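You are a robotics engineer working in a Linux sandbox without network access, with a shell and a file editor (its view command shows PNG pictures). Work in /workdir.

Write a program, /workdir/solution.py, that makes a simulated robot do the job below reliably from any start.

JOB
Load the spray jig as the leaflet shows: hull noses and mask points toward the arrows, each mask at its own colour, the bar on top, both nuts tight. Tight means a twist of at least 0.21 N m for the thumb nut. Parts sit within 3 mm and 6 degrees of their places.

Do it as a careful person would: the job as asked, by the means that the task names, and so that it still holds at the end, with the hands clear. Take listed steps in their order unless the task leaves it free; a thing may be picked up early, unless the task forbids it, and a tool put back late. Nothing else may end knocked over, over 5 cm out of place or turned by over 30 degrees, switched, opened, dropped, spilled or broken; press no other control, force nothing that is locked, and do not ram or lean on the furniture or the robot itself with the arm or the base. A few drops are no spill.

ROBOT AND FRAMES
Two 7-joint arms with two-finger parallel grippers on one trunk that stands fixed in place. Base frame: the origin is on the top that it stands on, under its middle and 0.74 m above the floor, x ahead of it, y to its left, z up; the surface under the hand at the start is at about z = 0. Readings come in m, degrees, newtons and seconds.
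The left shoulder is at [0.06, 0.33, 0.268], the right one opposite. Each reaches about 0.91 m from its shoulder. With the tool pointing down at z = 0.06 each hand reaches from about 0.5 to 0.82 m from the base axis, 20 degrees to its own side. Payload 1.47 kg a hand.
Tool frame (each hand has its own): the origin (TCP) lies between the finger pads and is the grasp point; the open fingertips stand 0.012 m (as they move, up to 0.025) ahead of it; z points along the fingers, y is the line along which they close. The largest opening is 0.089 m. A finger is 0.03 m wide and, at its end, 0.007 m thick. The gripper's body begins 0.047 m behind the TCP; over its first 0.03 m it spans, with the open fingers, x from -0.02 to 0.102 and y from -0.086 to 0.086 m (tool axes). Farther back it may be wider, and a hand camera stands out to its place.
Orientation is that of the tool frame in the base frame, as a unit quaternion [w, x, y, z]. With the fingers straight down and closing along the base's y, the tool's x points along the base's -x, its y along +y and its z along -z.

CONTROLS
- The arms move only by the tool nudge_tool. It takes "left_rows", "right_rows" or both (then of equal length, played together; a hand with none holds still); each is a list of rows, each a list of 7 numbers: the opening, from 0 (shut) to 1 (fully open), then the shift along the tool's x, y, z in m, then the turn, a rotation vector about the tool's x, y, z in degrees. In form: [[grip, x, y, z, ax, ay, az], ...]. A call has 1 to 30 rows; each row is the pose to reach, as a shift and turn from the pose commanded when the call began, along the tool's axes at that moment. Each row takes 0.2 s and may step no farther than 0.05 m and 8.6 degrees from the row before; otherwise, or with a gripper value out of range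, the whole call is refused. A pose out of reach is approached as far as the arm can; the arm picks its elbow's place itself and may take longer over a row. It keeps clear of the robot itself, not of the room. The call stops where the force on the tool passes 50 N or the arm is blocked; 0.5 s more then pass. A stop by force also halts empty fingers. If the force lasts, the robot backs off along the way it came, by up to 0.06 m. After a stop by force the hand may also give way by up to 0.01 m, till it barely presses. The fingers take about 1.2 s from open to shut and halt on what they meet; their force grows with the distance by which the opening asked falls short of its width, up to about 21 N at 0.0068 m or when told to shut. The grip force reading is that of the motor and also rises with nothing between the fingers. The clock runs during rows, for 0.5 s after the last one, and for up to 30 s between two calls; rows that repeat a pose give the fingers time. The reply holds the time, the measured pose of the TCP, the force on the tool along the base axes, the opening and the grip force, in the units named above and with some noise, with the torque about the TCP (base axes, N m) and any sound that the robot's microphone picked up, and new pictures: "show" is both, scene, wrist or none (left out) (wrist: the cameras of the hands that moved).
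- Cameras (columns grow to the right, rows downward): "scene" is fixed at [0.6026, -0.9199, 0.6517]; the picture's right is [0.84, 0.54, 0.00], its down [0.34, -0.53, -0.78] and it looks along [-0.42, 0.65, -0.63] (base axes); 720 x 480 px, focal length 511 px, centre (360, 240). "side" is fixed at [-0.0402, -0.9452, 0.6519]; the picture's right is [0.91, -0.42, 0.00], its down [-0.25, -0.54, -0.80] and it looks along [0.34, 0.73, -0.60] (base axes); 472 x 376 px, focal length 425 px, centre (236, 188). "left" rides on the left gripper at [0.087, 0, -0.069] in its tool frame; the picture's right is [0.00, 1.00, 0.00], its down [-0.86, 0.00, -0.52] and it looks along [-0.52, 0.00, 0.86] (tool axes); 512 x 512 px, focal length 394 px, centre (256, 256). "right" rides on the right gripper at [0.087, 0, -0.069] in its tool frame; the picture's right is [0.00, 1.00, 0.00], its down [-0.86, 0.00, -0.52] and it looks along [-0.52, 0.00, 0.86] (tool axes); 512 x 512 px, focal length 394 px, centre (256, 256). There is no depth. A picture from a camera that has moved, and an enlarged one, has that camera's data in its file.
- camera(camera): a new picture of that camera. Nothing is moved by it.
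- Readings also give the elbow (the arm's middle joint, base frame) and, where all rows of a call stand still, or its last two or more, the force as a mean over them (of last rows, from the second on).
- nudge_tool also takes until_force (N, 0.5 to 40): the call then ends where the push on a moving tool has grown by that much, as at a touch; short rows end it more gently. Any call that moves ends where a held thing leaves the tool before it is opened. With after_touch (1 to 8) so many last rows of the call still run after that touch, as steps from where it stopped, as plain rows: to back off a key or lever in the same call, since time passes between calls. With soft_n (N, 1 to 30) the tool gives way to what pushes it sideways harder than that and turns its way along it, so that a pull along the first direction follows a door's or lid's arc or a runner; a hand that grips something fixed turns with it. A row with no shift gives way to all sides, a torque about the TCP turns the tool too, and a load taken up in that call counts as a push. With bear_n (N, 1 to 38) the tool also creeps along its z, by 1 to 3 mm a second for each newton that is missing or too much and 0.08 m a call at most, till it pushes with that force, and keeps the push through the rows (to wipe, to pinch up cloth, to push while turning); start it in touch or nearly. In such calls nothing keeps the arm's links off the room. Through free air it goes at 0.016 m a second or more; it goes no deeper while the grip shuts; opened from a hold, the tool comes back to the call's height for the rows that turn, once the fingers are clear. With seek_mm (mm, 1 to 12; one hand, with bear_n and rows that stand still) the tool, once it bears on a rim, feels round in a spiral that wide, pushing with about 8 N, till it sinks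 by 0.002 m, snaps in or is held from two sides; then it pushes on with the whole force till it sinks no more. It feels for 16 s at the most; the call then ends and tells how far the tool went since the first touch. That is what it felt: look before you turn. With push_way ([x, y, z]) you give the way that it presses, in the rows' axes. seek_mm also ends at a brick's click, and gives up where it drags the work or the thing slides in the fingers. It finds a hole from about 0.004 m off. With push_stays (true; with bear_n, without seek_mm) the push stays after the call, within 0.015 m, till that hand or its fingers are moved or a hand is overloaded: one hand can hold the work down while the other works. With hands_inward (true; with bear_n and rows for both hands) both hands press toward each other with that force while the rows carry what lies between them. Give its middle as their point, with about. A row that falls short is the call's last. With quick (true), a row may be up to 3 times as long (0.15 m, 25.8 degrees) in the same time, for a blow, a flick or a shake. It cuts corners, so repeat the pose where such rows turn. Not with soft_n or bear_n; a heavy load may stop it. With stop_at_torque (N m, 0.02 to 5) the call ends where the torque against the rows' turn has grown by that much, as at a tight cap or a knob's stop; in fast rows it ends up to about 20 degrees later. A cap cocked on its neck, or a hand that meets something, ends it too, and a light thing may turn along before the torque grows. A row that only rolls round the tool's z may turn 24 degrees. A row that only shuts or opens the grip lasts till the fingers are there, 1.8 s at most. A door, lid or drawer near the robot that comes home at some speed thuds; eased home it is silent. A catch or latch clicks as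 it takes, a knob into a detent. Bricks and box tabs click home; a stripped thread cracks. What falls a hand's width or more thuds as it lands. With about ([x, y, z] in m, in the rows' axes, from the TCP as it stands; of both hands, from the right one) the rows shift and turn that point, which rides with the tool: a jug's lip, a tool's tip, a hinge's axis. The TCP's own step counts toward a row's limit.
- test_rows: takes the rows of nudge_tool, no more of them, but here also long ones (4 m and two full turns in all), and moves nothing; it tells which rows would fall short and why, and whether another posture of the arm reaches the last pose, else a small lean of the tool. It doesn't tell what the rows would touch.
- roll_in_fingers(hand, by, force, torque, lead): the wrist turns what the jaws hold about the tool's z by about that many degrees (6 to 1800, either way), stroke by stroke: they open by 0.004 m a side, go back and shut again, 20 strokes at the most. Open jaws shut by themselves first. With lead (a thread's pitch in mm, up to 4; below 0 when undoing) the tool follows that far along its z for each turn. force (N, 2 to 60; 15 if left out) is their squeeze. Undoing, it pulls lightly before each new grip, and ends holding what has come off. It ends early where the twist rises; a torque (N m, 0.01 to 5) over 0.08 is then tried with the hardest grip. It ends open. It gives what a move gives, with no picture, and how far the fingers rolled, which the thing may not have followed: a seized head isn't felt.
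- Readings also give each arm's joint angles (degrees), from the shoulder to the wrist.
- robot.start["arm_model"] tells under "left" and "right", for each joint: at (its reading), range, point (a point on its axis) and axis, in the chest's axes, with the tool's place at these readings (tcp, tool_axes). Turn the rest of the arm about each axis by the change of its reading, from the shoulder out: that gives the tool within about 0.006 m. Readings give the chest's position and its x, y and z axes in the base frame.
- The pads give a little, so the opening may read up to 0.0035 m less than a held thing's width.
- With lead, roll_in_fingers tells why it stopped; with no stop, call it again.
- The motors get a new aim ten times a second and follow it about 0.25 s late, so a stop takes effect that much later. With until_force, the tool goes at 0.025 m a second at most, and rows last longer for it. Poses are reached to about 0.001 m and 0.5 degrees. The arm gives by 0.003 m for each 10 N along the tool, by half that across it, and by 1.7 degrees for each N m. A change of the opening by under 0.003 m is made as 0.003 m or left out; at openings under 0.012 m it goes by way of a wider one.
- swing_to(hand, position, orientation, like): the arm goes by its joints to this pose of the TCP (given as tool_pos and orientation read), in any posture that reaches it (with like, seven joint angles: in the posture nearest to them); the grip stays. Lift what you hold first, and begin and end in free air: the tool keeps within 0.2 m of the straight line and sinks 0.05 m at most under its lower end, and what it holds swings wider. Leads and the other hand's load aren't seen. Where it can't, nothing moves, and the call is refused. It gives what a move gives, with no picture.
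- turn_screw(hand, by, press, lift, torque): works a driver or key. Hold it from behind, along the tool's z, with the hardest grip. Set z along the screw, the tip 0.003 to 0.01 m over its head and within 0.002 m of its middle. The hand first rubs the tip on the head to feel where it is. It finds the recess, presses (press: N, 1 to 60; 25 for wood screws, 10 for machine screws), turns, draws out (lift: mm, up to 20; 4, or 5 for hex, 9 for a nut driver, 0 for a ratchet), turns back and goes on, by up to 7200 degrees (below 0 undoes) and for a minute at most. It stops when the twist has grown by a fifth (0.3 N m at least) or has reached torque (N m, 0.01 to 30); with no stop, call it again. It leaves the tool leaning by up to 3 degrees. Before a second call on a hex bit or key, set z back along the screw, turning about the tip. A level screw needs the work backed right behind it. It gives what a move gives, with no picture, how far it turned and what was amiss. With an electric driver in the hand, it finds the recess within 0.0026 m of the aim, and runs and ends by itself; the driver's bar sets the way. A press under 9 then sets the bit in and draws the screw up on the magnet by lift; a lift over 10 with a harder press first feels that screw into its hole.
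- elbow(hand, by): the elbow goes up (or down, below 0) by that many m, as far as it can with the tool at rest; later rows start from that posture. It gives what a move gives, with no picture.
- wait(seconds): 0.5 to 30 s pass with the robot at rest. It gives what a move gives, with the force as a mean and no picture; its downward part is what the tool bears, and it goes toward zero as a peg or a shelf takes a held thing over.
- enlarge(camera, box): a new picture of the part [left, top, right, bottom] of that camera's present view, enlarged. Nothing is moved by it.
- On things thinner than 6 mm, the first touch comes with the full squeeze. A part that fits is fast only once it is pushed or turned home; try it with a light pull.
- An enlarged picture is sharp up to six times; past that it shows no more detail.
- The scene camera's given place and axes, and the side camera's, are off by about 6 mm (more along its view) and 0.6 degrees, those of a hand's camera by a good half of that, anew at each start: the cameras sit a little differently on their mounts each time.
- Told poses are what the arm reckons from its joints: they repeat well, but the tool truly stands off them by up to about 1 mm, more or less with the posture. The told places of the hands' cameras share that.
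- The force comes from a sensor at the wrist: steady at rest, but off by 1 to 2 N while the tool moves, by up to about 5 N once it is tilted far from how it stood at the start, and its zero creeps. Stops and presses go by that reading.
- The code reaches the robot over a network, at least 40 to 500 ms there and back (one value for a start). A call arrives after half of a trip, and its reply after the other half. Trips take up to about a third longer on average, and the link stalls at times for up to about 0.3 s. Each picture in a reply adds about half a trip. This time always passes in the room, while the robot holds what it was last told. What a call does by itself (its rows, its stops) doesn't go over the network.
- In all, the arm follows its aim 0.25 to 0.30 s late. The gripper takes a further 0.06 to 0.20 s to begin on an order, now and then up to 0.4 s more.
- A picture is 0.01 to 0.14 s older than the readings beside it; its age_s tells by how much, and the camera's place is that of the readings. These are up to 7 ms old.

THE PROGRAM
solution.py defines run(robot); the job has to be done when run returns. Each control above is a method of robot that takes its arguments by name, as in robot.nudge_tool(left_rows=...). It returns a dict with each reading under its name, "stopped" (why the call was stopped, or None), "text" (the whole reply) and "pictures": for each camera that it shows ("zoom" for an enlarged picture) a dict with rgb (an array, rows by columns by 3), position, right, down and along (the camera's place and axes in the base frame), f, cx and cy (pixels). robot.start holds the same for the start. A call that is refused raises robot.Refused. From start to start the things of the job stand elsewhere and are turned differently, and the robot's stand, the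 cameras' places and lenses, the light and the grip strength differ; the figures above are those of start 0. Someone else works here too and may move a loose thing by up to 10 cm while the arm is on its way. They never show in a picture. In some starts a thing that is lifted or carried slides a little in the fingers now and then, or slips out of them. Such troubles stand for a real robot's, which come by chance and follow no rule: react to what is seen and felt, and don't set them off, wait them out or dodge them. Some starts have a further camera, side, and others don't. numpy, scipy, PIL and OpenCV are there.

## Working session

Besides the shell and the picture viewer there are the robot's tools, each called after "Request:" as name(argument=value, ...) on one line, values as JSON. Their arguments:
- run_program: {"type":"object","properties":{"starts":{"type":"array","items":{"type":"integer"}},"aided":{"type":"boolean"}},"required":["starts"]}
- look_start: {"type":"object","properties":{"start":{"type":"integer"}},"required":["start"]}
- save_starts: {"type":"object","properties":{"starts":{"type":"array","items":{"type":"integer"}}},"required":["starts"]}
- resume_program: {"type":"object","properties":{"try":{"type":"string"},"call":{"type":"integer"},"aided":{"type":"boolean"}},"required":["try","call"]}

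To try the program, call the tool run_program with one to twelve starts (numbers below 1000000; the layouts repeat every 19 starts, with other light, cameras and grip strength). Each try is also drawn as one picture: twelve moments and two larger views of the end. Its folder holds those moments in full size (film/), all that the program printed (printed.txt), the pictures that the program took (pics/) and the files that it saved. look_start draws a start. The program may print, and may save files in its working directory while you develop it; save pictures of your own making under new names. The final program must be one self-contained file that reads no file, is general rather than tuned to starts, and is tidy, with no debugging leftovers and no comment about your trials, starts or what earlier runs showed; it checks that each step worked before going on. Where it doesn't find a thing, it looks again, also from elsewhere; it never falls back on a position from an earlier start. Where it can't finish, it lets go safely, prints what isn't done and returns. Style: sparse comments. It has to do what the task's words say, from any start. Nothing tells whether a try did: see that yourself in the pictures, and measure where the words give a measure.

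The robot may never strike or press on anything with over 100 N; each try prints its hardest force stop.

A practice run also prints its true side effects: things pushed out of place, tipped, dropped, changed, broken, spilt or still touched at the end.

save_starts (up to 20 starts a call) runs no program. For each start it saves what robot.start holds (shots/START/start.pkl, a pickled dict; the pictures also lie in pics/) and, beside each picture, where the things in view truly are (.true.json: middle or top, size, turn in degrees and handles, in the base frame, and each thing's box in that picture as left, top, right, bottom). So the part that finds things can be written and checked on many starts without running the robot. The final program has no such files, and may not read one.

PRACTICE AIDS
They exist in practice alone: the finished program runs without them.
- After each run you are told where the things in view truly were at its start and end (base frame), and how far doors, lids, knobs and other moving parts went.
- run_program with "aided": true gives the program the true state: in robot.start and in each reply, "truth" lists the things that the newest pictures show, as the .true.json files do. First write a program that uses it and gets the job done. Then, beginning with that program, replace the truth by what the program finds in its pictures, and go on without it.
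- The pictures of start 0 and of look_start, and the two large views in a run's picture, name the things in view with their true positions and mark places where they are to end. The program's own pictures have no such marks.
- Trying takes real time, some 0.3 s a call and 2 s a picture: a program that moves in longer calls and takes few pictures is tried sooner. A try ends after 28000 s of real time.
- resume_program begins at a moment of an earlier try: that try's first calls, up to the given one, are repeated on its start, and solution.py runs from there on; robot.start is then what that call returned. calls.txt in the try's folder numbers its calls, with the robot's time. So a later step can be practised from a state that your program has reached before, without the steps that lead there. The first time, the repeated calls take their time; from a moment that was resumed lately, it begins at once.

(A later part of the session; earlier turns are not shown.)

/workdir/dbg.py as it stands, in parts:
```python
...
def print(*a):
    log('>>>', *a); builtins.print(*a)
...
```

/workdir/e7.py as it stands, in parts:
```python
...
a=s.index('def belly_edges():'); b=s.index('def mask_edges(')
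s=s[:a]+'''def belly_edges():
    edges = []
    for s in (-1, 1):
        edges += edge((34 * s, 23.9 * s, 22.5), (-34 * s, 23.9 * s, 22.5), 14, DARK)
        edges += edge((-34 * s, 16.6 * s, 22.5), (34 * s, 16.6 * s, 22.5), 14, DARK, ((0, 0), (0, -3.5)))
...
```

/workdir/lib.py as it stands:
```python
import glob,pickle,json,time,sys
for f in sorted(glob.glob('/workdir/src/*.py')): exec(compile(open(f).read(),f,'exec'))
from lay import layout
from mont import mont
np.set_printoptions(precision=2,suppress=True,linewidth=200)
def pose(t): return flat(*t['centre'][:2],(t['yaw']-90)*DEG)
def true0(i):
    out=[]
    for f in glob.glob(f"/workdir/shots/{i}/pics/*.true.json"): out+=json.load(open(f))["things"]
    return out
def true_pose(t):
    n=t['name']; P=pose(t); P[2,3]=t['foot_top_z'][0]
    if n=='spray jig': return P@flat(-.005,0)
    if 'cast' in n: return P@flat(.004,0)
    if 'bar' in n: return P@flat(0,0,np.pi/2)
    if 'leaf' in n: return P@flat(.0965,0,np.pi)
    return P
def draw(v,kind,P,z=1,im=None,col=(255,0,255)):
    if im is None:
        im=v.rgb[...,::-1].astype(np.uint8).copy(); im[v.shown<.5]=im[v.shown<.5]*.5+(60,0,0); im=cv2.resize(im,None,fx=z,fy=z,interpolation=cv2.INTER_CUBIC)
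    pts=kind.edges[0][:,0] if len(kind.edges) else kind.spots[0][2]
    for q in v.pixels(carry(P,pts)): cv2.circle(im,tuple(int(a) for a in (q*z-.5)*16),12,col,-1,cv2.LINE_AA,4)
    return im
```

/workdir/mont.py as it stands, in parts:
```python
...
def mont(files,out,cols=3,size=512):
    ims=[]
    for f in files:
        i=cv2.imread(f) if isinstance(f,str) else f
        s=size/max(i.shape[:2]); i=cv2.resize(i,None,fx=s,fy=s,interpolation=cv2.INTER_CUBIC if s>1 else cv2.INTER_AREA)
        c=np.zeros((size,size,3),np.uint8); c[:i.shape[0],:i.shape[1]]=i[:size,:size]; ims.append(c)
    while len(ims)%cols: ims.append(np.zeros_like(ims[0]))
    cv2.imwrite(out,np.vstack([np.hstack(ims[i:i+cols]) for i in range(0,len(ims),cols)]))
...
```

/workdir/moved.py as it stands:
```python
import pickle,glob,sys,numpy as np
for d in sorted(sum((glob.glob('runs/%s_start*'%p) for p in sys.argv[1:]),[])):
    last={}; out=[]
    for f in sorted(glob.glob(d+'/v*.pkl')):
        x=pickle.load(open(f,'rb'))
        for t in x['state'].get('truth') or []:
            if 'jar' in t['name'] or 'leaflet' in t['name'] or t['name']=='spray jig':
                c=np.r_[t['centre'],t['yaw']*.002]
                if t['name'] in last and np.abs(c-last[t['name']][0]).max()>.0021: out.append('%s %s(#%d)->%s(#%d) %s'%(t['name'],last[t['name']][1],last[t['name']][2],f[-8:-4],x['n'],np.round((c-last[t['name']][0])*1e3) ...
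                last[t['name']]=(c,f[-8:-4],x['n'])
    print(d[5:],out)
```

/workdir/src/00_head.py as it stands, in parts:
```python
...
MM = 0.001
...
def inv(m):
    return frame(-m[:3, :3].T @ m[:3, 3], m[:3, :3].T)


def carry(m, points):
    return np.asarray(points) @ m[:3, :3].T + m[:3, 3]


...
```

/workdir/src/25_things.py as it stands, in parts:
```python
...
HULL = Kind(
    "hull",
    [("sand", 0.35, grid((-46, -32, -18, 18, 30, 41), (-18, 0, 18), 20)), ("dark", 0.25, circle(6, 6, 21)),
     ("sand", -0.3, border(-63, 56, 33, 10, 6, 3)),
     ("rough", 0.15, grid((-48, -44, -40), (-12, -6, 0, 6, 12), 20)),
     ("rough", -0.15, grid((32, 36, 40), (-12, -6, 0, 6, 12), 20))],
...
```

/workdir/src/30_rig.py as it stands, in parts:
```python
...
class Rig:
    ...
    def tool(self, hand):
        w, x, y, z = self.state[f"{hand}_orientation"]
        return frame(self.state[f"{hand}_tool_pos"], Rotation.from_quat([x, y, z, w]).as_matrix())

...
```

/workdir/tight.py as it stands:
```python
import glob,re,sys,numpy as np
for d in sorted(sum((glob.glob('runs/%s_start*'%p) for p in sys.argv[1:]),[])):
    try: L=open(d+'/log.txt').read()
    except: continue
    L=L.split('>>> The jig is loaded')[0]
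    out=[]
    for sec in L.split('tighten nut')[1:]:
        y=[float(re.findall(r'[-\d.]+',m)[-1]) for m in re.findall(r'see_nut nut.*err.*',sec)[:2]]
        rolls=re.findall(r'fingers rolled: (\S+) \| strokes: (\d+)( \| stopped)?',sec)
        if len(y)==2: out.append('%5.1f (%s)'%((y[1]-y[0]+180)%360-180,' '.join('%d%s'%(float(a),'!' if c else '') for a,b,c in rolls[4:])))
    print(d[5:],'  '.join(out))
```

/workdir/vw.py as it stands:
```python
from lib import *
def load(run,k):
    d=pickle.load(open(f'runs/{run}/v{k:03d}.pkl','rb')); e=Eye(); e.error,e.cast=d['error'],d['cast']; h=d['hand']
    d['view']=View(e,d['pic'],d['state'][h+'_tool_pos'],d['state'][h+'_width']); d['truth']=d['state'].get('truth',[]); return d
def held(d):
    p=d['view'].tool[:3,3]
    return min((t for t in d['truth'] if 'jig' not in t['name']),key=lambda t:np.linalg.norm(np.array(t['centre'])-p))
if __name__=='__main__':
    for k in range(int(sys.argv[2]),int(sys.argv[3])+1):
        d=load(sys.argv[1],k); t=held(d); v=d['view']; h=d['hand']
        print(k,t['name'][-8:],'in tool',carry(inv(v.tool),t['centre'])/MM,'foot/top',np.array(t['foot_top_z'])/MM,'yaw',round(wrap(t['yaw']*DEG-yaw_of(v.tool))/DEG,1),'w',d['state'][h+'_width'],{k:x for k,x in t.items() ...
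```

```bash
cd /workdir && export OMP_NUM_THREADS=1 OPENBLAS_NUM_THREADS=1; python3 tight.py 049; python3 moved.py 049 | cut -c1-250; cat lg.sh; grep -n -B12 -A3 "nut has slipped" runs/049_start117/log.txt | cut -c1-200; echo; grep -n -B14 -A22 -m1 "hull stopped" runs/049_start113/log.txt | cut -c1-200
```

```text
049_start108  15.0 (10! 120)   16.0 (10! 10!)
049_start109  13.9 (10! 120)   13.1 (10! 10!)
049_start110  15.0 (10! 120)   13.9 (10! 120)
049_start111  15.1 (11! 120)   15.0 (10! 120)
049_start112  27.8 (20! 120)   14.1 (10! 120)
049_start113  13.2 (1! 120)   12.8 (10! 120)
049_start114  15.1 (1! 10!)   13.9 (10! 120)
049_start115  11.9 (1! 120)   12.0 (10! 120)
049_start116  14.2 (20! 120)   14.8 (27! 1!)
049_start117  16.0 (10! 10!)
049_start118  15.0 (27! 120)   15.0 (10! 120)
049_start119  16.1 (61! 120)   16.0 (23! 120)
049_start108 []
049_start109 []
049_start110 []
049_start111 []
049_start112 []
049_start113 []
049_start114 []
049_start115 []
049_start116 []
049_start117 ['brown paint jar v071(#321)->v083(#358) [ 4.  4.  0. -2.]', 'white paint jar v071(#321)->v083(#358) [ 9. -7.  0. -2.]']
049_start118 []
049_start119 []
#!/bin/bash
# lg.sh run pattern before after
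grep -n -B${3:-8} -A${4:-8} -m${5:-3} -- "$2" /workdir/runs/$1/log.txt | cut -d- -f2- | cut -c1-190
153-   #305 t=639 roll_in_fingers: fingers rolled: 10.0 | strokes: 2 | stopped: the twist at the wrist rose to the torque asked for
154-   #305 roll -> left [ 30.   0.  29. 141.  -0.  39. -43.] right [ -0. -25.   0.  75.  -0. 100.   0.] (0.0s)
155-   #312 t=658 roll_in_fingers: fingers rolled: 10.0 | strokes: 2 | stopped: the twist at the wrist rose to the torque asked for
156-   #312 roll -> left [ 30.   0.  29. 141.  -0.  39. -44.] right [ -0. -25.   0.  75.  -0. 100.   0.] (0.0s)
157-      v069 see_jig jig 0.83/1 moved [-0.   0.2  0.1] [0. 0. 0.] err [0.2 0.1 0.2] [ 0.   0.  -0.2]
158-      v069 see_nut nut 0.96/2 moved [ 0.  -0.  -7.1] [0. 0. 0.] err [ 0.2  0.2 -0.3] [  0.    0.  -66.2]
159-#314 t=660 load  
160-#314 t=660 plan nut 
161-   #314 plan -> right 4.9 grip [ 0.   0.  27.1] yaw 0 goal 2 (1.9s)
162-#314 t=660 take nut 
163-      v070 see_loose nut 0.97/8 moved [0.6 0.5 0. ] [ 0. -0. -0.] err [ 0.7 -0.7  0. ] [  0.  -0. 108.]
164-   #323 feel -> 0.5 mm (0.0s)
165:>>> fasten: the nut has slipped out
166-#326 t=681 put_down right nut 
167-#326 t=681 load  
168-#326 t=681 find  

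4-#39 t=68 load  {'attempt': 0}
5-#39 t=68 plan hull 
6-   #39 plan -> left 11.6 grip [-14.    0.   34.8] yaw 180 goal 0 (2.6s)
7-#39 t=68 take hull 
8-      v015 see_loose hull 0.96/1 moved [2.5 1.9 0.1] [ 0. -0.  4.] err [-0.5  0.5  0.1] [ 0.  -0.  -0.3]
9-   #49 feel -> 0.7 mm (0.0s)
10-      v017 see_held hull 0.57/24 moved [-0.  -1.8 -5.9] [-1.7 15.5  0.7] err [ 2.5 -1.7 15.4] [-1.9 15.3  1.6]
11-#53 t=106 convey left hull 
12-#54 t=109 insert left hull 
13-      v018 see_held hull 0.81/12 moved [-2.1 -0.6 -0.7] [-0.1  5.3  0. ] err [ 4.1 -2.1  3.9] [-0.2  5.4  1.4]
14-      v018 see_jig jig 0.82/1 moved [ 0.3 -0.4  0. ] [ 0.   0.  -0.4] err [0.2 0.2 0. ] [ 0.   0.  -0.1]
15-      v019 see_held hull 0.82/12 moved [-1.4  0.3  0. ] [ 0.2  1.6 -0. ] err [ 3.6 -1.9  0.1] [0.1 1.6 1. ]
16-   #64 t=122 nudge_tool: stopped in row 8 (left hand): touch
17-   #64 feel -> 12.5 mm (0.0s)
18:>>> the hull stopped 8 mm above its place
19-      v020 see_held hull 0.82/12 moved [-0.4 -0.  -0. ] [ 0.1 -0.2  0. ] err [ 3.6 -2.   2. ] [ 0.1 -0.1  1. ]
20-      v020 see_jig jig 0.78/1 moved [0.2 0.1 0. ] [0. 0. 0.] err [0.4 0.2 0.1] [ 0.   0.  -0.1]
21-      v021 see_held hull 0.85/12 moved [-1.3 -0.   3. ] [-0.  -2.3 -0. ] err [ 2.7 -1.7  4.6] [ 0.1 -2.4  1.5]
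22-   #74 t=134 nudge_tool: stopped in row 7 (left hand): touch
23-   #74 feel -> 13.8 mm (0.0s)
24->>> the hull stopped 10 mm above its place
25-      v022 see_held hull 0.82/12 moved [ 1.6 -0.3 -3. ] [-0.1  1.6 -0. ] err [ 3.6 -2.   0.9] [-0.1  1.6  1. ]
26-      v022 see_jig jig 0.80/1 moved [-0.1 -0.1  0.1] [ 0.  0. -0.] err [0.3 0.1 0.2] [ 0.   0.  -0.1]
27-      v023 see_held hull 0.76/12 moved [ 0.2 -0.2  0. ] [-0.  -0.3 -0. ] err [ 3.7 -1.8  0.3] [ 0.4 -0.2  0.9]
28-   #85 t=148 nudge_tool: stopped in row 8 (left hand): touch
29-   #85 feel -> 11.3 mm (0.0s)
30->>> the hull stopped 7 mm above its place
31-      v024 see_held hull 0.76/12 moved [-1.5  0.1  2.8] [ 0.1 -1.7 -0. ] err [ 2.  -2.3  3.3] [ 0.2 -1.5  0.8]
32-      v024 see_jig jig 0.79/1 moved [-0.1  0.1 -0.3] [0. 0. 0.] err [ 0.2  0.2 -0.1] [ 0.   0.  -0.1]
33-      v025 see_held hull 0.75/12 moved [ 1.2  0.1 -2.7] [-0.2  1.8  0. ] err [ 3.5 -1.7  1.8] [-0.1  1.9  1.2]
34-   #96 t=162 nudge_tool: stopped in row 8 (left hand): touch
35-   #96 feel -> 11.2 mm (0.0s)
36->>> the hull stopped 7 mm above its place
37-      v026 see_held hull 0.72/12 moved [0.1 0.  0. ] [-0.  -0.3 -0.1] err [ 3.3 -1.8  0.5] [-0.  -0.3  0.8]
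38-      v026 see_jig jig 0.78/1 moved [-0.1 -0.  -0.1] [0. 0. 0.] err [ 0.1  0.2 -0.2] [ 0.   0.  -0.1]
39-      v027 see_held hull 0.77/24 moved [ 4.3  1.6 -0.6] [1.4 0.  1.1] err [ 7.8 -0.4 -0.6] [ 1.3 -0.3  2.4]
40-   #107 t=176 nudge_tool: stopped in row 8 (left hand): touch
```

```bash
cd /workdir && export OMP_NUM_THREADS=1 OPENBLAS_NUM_THREADS=1; cat > t56.py <<'E'
from vw import *
ims=[]
for k in (17,19,27):
    d=load('049_start113',k); v=d['view']; t=held(d); print(k,t['tilt'],t['foot_top_z'],carry(inv(v.tool),t['centre'])/MM, d['state']['left_width'])
    nxt=load('049_start113',k+1)
    P=[p for p in nxt['parts'] if p[0]=='hull' and p[2] is not None][0]
    ims.append(draw(v,HULL,v.tool@inv(P[2]),2))
for k in (71,73,74,80,82,83):
    ims.append(load('049_start117',k)['view'].rgb[...,::-1].astype(np.uint8))
mont(ims,'v/a.png',3,512)
E
python3 t56.py; sed -n '/^32[0-9] /p' runs/049_start117/calls.txt
```

```text
17 20 [0.084, 0.142] [ 1.24 -0.02 28.11] 0.0501
19 1 [0.035, 0.058] [ 1.02  0.27 27.65] 0.0501
27 1 [0.035, 0.058] [ 1.11  0.13 28.19] 0.0496
320 672.7 s nudge_tool
321 673.5 s nudge_tool
322 674.6 s nudge_tool
323 676.8 s nudge_tool
324 677.8 s nudge_tool
325 679.2 s nudge_tool
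326 681.0 s nudge_tool
327 683.8 s swing_to
328 686.1 s nudge_tool
329 686.9 s nudge_tool
```

View /workdir/v/a.png

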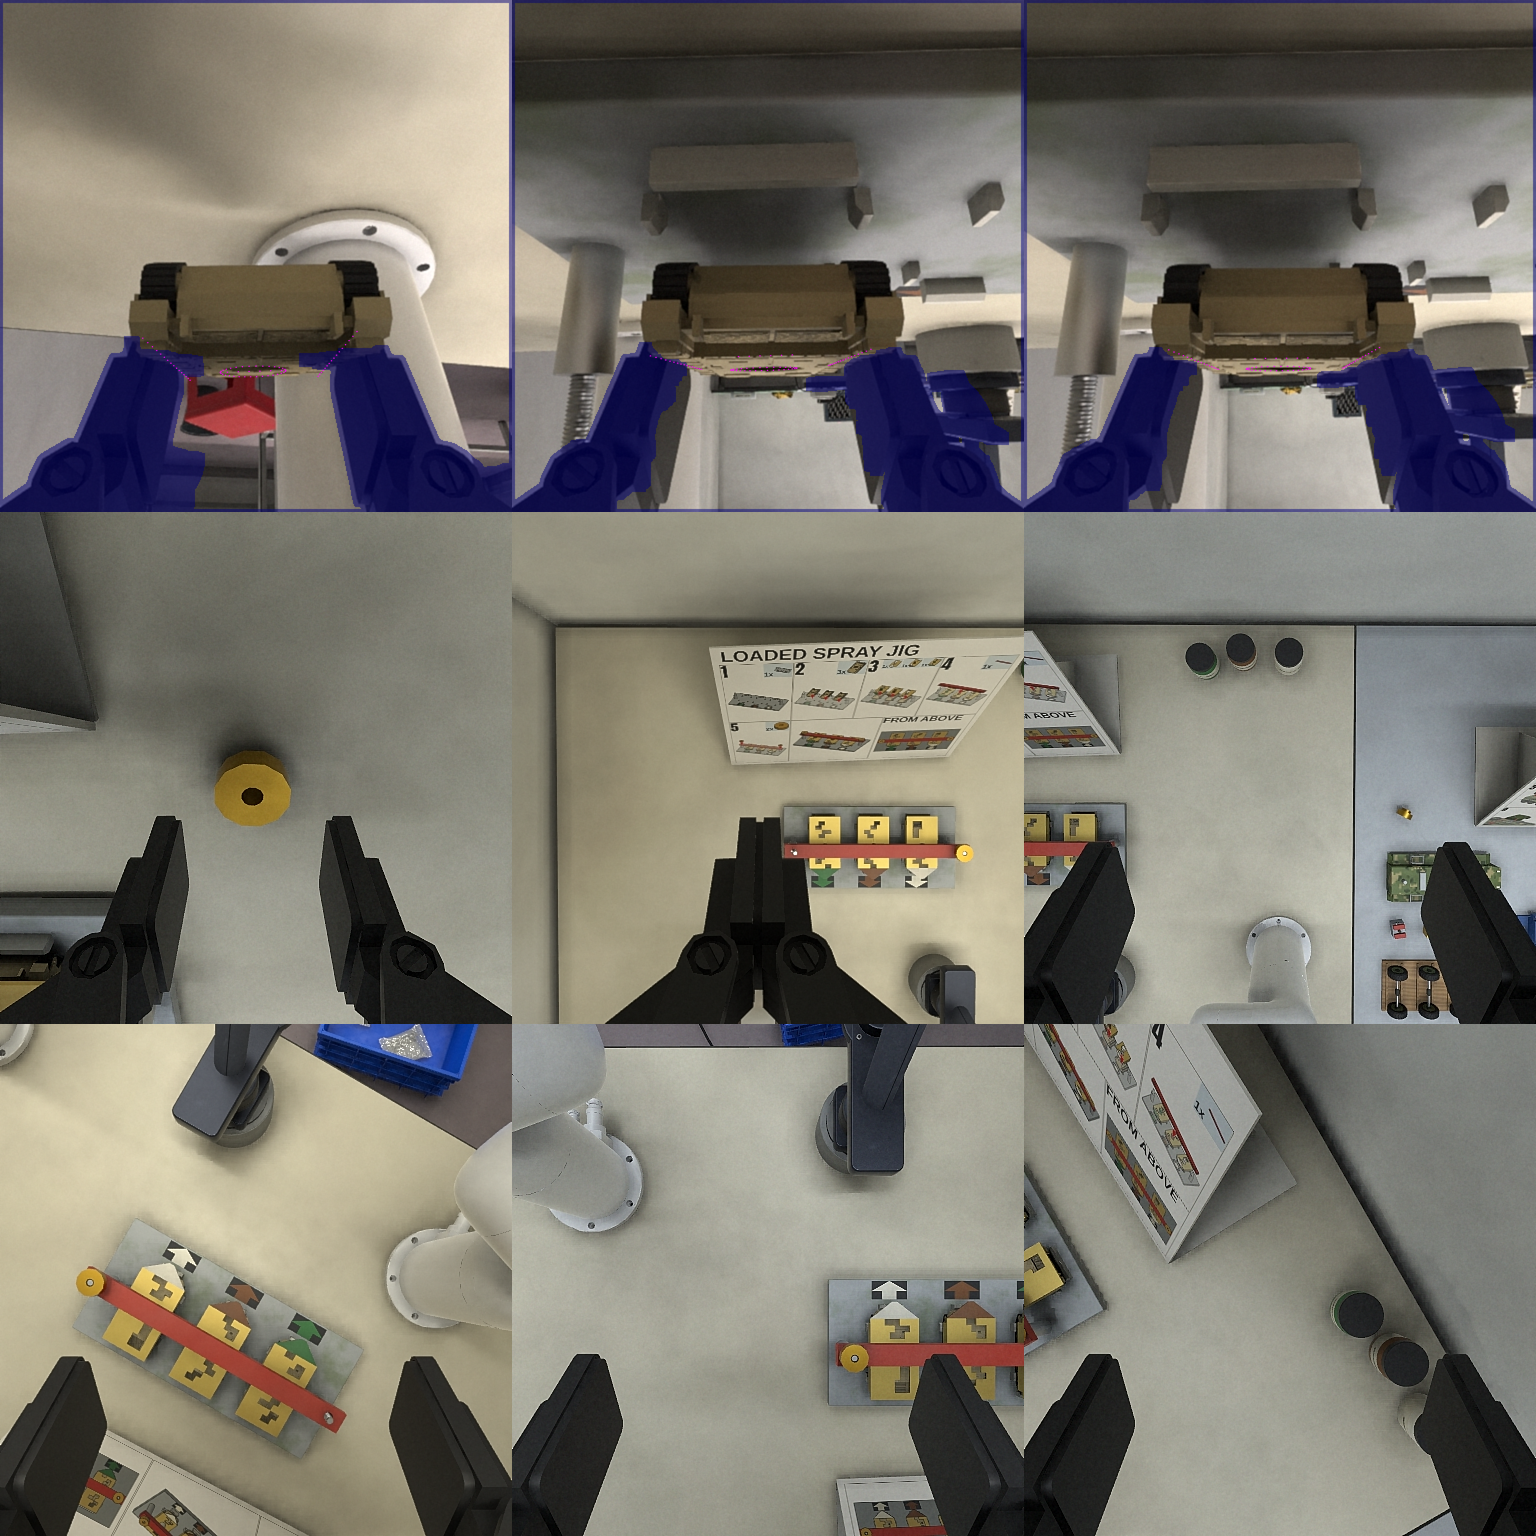

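```bash
cd /workdir && grep -B14 -A18 -m1 "mask stopped" runs/049_start110/log.txt | cut -c1-170; echo; grep -B10 -A14 -m1 "lies otherwise" runs/049_start118/log.txt | cut -c1-190; grep -B6 -A10 "fell short" runs/049_start118/log.txt | cut -c1-220
```

```text
#169 t=320 load  {'attempt': 0}
#169 t=320 plan green mask 
   #169 plan -> left 8.6 grip [ 0.   0.  39.3] yaw -90 goal 0 (1.4s)
#169 t=320 take green mask 
      v041 see_loose green mask 1.00/9 moved [-3.1  3.8  0. ] [-0.1  0.  -1.5] err [-1.4  1.3  0. ] [-0.1  0.  -1.2]
   #185 feel -> -0.2 mm (0.0s)
      v043 see_held green mask 0.90/12 moved [ 0.6  0.4 -0. ] [-0.5 -0.  -0. ] err [-2.2  1.5  0.6] [-0.3  0.3 -1.2]
#189 t=358 convey left green mask 
#191 t=362 insert left green mask 
      v044 see_held green mask 0.75/12 moved [ 0.2  0.2 -0.2] [-0. -0. -0.] err [0.6 0.4 0.2] [-0.1 -0.3 -1.4]
      v044 see_jig jig 0.81/1 moved [ 1.6 -1.5 -0. ] [ 0.   0.  -0.4] err [ 1.2 -0.4 -0.2] [ 0.   0.  -0.7]
      v045 see_held green mask 0.91/1 moved [-0.1 -0.1  0.2] [0.3 0.1 0.1] err [1.3 1.4 0.6] [ 0.2  0.5 -1.4]
   #201 t=377 nudge_tool: stopped in row 9 (left hand): touch
   #201 feel -> 8.0 mm (0.0s)
>>> the green mask stopped 4 mm above its place
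      v046 see_held green mask 0.75/12 moved [ 0.   0.1 -0.1] [-0.2 -0.1 -0.1] err [0.7 0.7 0.5] [-0.5  0.  -1.5]
      v046 see_jig jig 0.78/1 moved [ 0.2 -0.2  0. ] [ 0.   0.  -0.1] err [ 1.4 -0.6 -0.2] [ 0.   0.  -0.7]
      v047 see_held green mask 0.90/1 moved [-0.  -0.   0.1] [0.2 0.1 0.1] err [1.4 1.2 0.5] [-0.2  0.1 -1.4]
   #212 t=393 nudge_tool: stopped in row 9 (left hand): touch
   #212 feel -> 8.4 mm (0.0s)
>>> the green mask stopped 4 mm above its place
      v048 see_held green mask 0.76/12 moved [ 0.1  0.2 -0.3] [ 0.1 -0.1 -0.1] err [0.9 0.4 0.4] [ 0.1 -0.5 -1.5]
      v048 see_jig jig 0.81/1 moved [-0.   0.1 -0. ] [ 0.  0. -0.] err [ 1.4 -0.5 -0.2] [ 0.   0.  -0.8]
      v049 see_held green mask 0.94/1 moved [-0.1 -0.1 -1.6] [0.1 0.2 3.1] err [1.9 0.6 0.6] [ 0.2  0.2 -1.4]
   #220 t=406 nudge_tool: stopped in row 11 (left hand): touch
   #220 feel -> 4.3 mm (0.0s)
      v050 see_jig jig 0.83/1 moved [-0.2  0.1 -0.3] [ 0.   0.  -0.1] err [ 1.2 -0.4 -0.5] [ 0.   0.  -0.8]
      v050 check_seat green mask 0.99/2 moved [ 0.1 -0.5  0.2] [-0.1  0.2  0.1] err [-0.3 -0.4 -0.6] [-0.1  0.2 -0.6]
#223 t=410 load  {'attempt': 0}
#223 t=410 plan brown mask 
   #223 plan -> right 3.2 grip [ 0.   0.  39.3] yaw 180 goal 0 (0.8s)
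#223 t=410 take brown mask 
      v051 see_loose brown mask 1.00/9 moved [-1.  -1.2  0.1] [ 0.   0.  -7.1] err [-0.3  0.8  0.1] [0. 0. 0.]

#80 t=174 convey left hull 
   #84 t=184 swing_to: stopped (left hand): the held thing left the tool; the commanded pose is now the measured one
>>> load: stopped (left hand): the held thing left the tool; the commanded pose is now the measured one
#84 t=184 put_down left hull 
#84 t=184 load  {'attempt': 2}
#84 t=184 find  
#94 t=203 plan hull 
   #94 plan -> left 3.1 grip [-14.    0.   31.8] yaw 0 goal 1 (0.4s)
#94 t=203 take hull 
      v028 see_loose hull 0.90/9 moved [1.9 2.1 4.1] [ 3.7  2.2 -6.5] err [-0.6  1.4  3.1] [3.6 2.4 0.3]
>>> load: the hull lies otherwise than planned for
#98 t=224 load  {'attempt': 3}
#98 t=224 plan hull 
   #98 plan -> right 1.8 grip [-14.    0.   31.8] yaw 0 goal 1 (0.4s)
#98 t=224 take hull 
      v029 see_loose hull 0.94/9 moved [ 0.1 -0.4  0.1] [-0.   0.3  0.3] err [-0.5  0.9  3.2] [3.6 2.7 0.6]
   #112 feel -> 0.2 mm (0.0s)
      v031 see_held hull 0.96/1 moved [-0.1  0.2  0.3] [ 0.1 -0.6  0.2] err [0.4 1.3 4. ] [3.8 2.2 0.6]
#116 t=259 convey right hull 
#117 t=261 insert right hull 
      v032 see_held hull 0.90/1 moved [-0.2 -0.  -0.2] [0.  0.  0.1] err [0.7 0.6 0.9] [ 0.  -0.   0.4]
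      v032 see_jig jig 0.98/1 moved [0.1 0.1 0.1] [ 0.  0. -0.] err [ 0.  -0.   0.1] [0.  0.  0.1]
      v033 see_held hull 0.94/1 moved [-0.2  0.  -0.2] [ 0.1  0.2 -0.1] err [-0.  -0.3  0.8] [ 0.1  0.2 -0.2]
   #127 t=276 nudge_tool: stopped in row 10 (right hand): touch
   #127 feel -> 4.4 mm (0.0s)
#200 t=396 load  {'attempt': 1}
#200 t=396 plan green mask 
   #200 plan -> left 7.8 grip [ 0.   0.  39.3] yaw 45 goal 0 (1.1s)
#200 t=396 take green mask 
      v047 see_loose green mask 0.82/8 moved [-0.8 -0.5  0.1] [ 0.  -0.   5.1] err [ 0.6 -0.3  0.1] [ 0.  -0.1  0.2]
   #203 t=402 nudge_tool: left hand out of reach, approached as far as the arm can: row 1 (row 1: the arm would meet the other arm; short by 0.001 m and 5.0 degrees)
>>> load: the left hand fell short
#203 t=402 load  {'attempt': 2}
#203 t=402 plan green mask 
   #203 plan -> left 9.4 grip [ 0.   0.  39.3] yaw -45 goal 0 (1.1s)
#203 t=402 take green mask 
      v048 see_loose green mask 0.96/1 moved [-0.2 -0.1 -0. ] [-0.   0.1 -0.2] err [ 0.4 -0.5  0. ] [-0.  0. -0.]
   #210 feel -> 0.3 mm (0.0s)
      v050 see_held green mask 0.86/12 moved [-0.1  0.5 -0. ] [ 0.  -0.2  0.1] err [ 0.1 -0.2 -0.1] [0.1 0.1 0. ]
#215 t=425 convey left green mask 
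#217 t=431 insert left green mask 
      v051 see_held green mask 0.88/4 moved [ 0.2 -0.4 -6.7] [-1.7 -1.6 -0.1] err [-0.1 -0.1  1.9] [-1.7 -1.7 -0.2]
```

```bash
cd /workdir && grep -B8 -A8 "put down on" runs/049_start116/log.txt | cut -c1-170; echo; grep -B6 -A30 -m1 "on its edge lies" runs/049_start109/log.txt | cut -c1-170; grep -A16 -m1 "tighten nut" runs/049_start112/log.txt | cut -c1-170
```

```text
   #124 plan -> right 10.4 grip [ 0.   0.  39.3] yaw 0 goal 8 (4.3s)
#124 t=213 take green mask 
   #128 REFUSED swing_to was refused: it found no way there; nothing moved
   #128 POSTURE right from [  0. -25.   0.  75.  -0. 100.  -0.] asked [ 36. -39. -22. 119.  71.  17. -73.] got [  0. -25.   0.  75.  -0. 100.  -0.]
   #130 POSTURE right from [ 10. -16.  -6.  87.  16.  82. -26.] asked [ 43. -34. -26. 125.  79.   8. -85.] got [  2. -29.  -0. 124.  93.  28. -87.]
      v033 see_loose green mask 0.99/1 moved [-0.7 -1.5  0. ] [-0.   0.   0.3] err [0.1 0.4 0. ] [-0.  0. -0.]
   #138 feel -> 0.3 mm (0.0s)
      v035 see_held green mask 0.82/12 moved [ 2.6  0.1 -0.2] [-0.  -8.8  0.3] err [2.3 0.4 8.6] [-0.4 -8.6  0. ]
>>> load: the green mask had to be put down on the way
#145 t=258 put_down right green mask 
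#146 t=259 convey right green mask 
   #149 t=267 nudge_tool: stopped in row 19 (right hand): touch
   #149 feel -> 5.7 mm (0.0s)
#151 t=269 load  {'attempt': 1}
#151 t=269 plan white mask 
   #151 plan -> left 4.5 grip [ 0.   0.  39.3] yaw -90 goal 0 (1.7s)
#151 t=269 take white mask 

#263 t=417 find  
#273 t=433 plan bar 
#273 t=433 relay bar 
#273 t=433 plan bar 
#273 t=433 drag bar 
      v063 see_loose bar on its edge 0.89/9 moved [-25.    0.2 -13.9] [ 0.  -0.   1.1] err [ 0.5 26.   0.1] [ -0.   -0.  -89.6]
>>> load: the bar on its edge lies otherwise than planned for
#277 t=441 load  {'attempt': 2}
#277 t=441 turn_over bar on its edge 
#277 t=441 plan bar on its edge 
#277 t=441 drag bar on its edge 
      v064 see_loose bar on its edge 0.89/8 moved [-4.  0. -0.] [ 0.  0. -0.] err [ 0.5 30.   0.1] [ -0.   -0.  -89.6]
   #283 t=450 nudge_tool: stopped in row 6 (right hand): touch
   #283 feel -> 5.0 mm (0.0s)
>>> load: the bar on its edge had to be slid clear
#285 t=456 load  {'attempt': 3}
#285 t=456 turn_over bar on its edge 
#285 t=456 plan bar on its edge 
   #285 plan -> left 1.8 grip [22.  0. 33.] yaw 0 goal 0 (0.2s)
#285 t=456 take bar on its edge 
      v065 see_loose bar on its edge 0.81/32 moved [31.2  7.   0.5] [-0.1 -0.2  9.1] err [ 0.2 -0.9  0.6] [ -0.2  -0.1 -89.5]
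>>> load: the bar on its edge lies otherwise than planned for
#291 t=464 load  {'attempt': 4}
#291 t=464 turn_over bar on its edge 
#291 t=464 plan bar on its edge 
   #291 plan -> left 1.5 grip [22.  0. 33.] yaw 0 goal 0 (0.3s)
#291 t=464 take bar on its edge 
      v066 see_loose bar on its edge 0.93/9 moved [-10.1   0.2  -0.4] [ 0.1  0.1 -0. ] err [0.3 9.2 0.2] [ -0.   -0.  -89.5]
   #298 feel -> -0.2 mm (0.0s)
   #313 feel -> 0.0 mm (0.0s)
>>> load: the bar had to be turned over
#318 t=507 put_down right bar 
#319 t=508 convey right bar 
   #323 t=519 nudge_tool: stopped in row 19 (right hand): touch
   #323 feel -> 5.6 mm (0.0s)
#325 t=522 load  {'attempt': 5}
#325 t=522 find  
#277 t=550 tighten nut 
      v062 see_jig jig 0.76/1 moved [-0.1 -0.5 -0.1] [0.  0.  0.1] err [0.3 0.  0.1] [0.  0.  0.1]
      v062 see_nut nut 0.99/2 moved [-0.2  0.8 -0.5] [0.  0.  0.1] err [-0.2  0.4 -0.3] [  0.    0.  -17.9]
   #282 feel -> 0.2 mm (0.0s)
   #285 t=603 roll_in_fingers: fingers rolled: 540.0 | strokes: 5
   #285 roll -> left [ 26. -54. -33. 176. -32.  57. -67.] right [ -0. -25.   0.  75.   0. 100.   0.] (0.0s)
   #292 t=654 roll_in_fingers: fingers rolled: 540.0 | strokes: 5
   #292 roll -> left [ 18. -49. -23. 176. -22.  54. -74.] right [ -0. -25.   0.  75.   0. 100.   0.] (0.0s)
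   #299 t=704 roll_in_fingers: fingers rolled: 540.0 | strokes: 5
   #299 roll -> left [ 15. -50. -19. 177. -19.  52. -76.] right [ -0. -25.   0.  75.   0. 100.   0.] (0.0s)
   #306 t=755 roll_in_fingers: fingers rolled: 540.0 | strokes: 5
   #306 roll -> left [ 14. -50. -19. 178. -18.  51. -77.] right [ -0. -25.   0.  75.   0. 100.   0.] (0.1s)
   #313 t=777 roll_in_fingers: fingers rolled: 20.0 | strokes: 2 | stopped: the twist at the wrist rose to the torque asked for
   #313 roll -> left [ 18. -50. -24. 177. -23.  52. -98.] right [ -0. -25.   0.  75.   0. 100.   0.] (0.0s)
   #320 t=812 roll_in_fingers: fingers rolled: 120.0 | strokes: 4
   #320 roll -> left [ 14. -49. -20. 177. -19.  51. -83.] right [ -0. -25.   0.  75.   0. 100.   0.] (0.0s)
      v063 see_jig jig 0.77/1 moved [0.1 0.4 0.2] [ 0.   0.  -0.1] err [0.2 0.1 0.3] [ 0.   0.  -0.1]
```

```bash
cd /workdir; ls; cat build.sh; wc -l src/*; ls tries 2>/dev/null | tail -20
```

```text
__pycache__
base.py
build.sh
caps.py
dbg.py
dev.py
devfit.py
e1.py
e2.py
e3.py
e4.py
e5.py
e6.py
e7.py
e8.py
ed.py
explore_base.py
geo.py
kin.py
lay.py
lg.sh
lib.py
main.py
main_mech.py
mont.py
moved.py
o0.txt
o1.txt
pics
runs
shots
solution.py
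src
src_v1
src_v2
src_v3
start0
summ.py
sup.py
t1.py
t10.py
t11.py
t12.py
t13.py
t14.py
t15.py
t16.py
t17.py
t18.py
t19.py
t2.py
t20.py
t21.py
t22.py
t23.py
t24.py
t25.py
t26.py
t27.py
t28.py
t29.py
t3.py
t30.py
t31.py
t32.py
t33.py
t34.py
t35.py
t36.py
t37.py
t38.py
t39.py
t4.py
t40.py
t41.py
t42.py
t43.py
t44.py
t45.py
t46.py
t47.py
t48.py
t49.py
t5.py
t50.py
t51.py
t52.py
t53.py
t54.py
t55.py
t56.py
t6.py
t7.py
t8.py
t9.py
t_kin.py
tight.py
v
vw.py
x1.py
x2.py
x_flip.py
x_probe.py
x_resume.py
x_touch.py
x_undo.py
#!/bin/bash
cd /workdir
if [ "$1" = "final" ]; then cat src/*.py > solution.py; else cat src/*.py dbg.py $1 > solution.py; fi
python3 -m py_compile solution.py && wc -l solution.py
  108 src/00_head.py
  279 src/10_arm.py
  271 src/20_vision.py
  304 src/25_things.py
   50 src/28_room.py
  183 src/30_rig.py
  693 src/40_job.py
 1888 total
```

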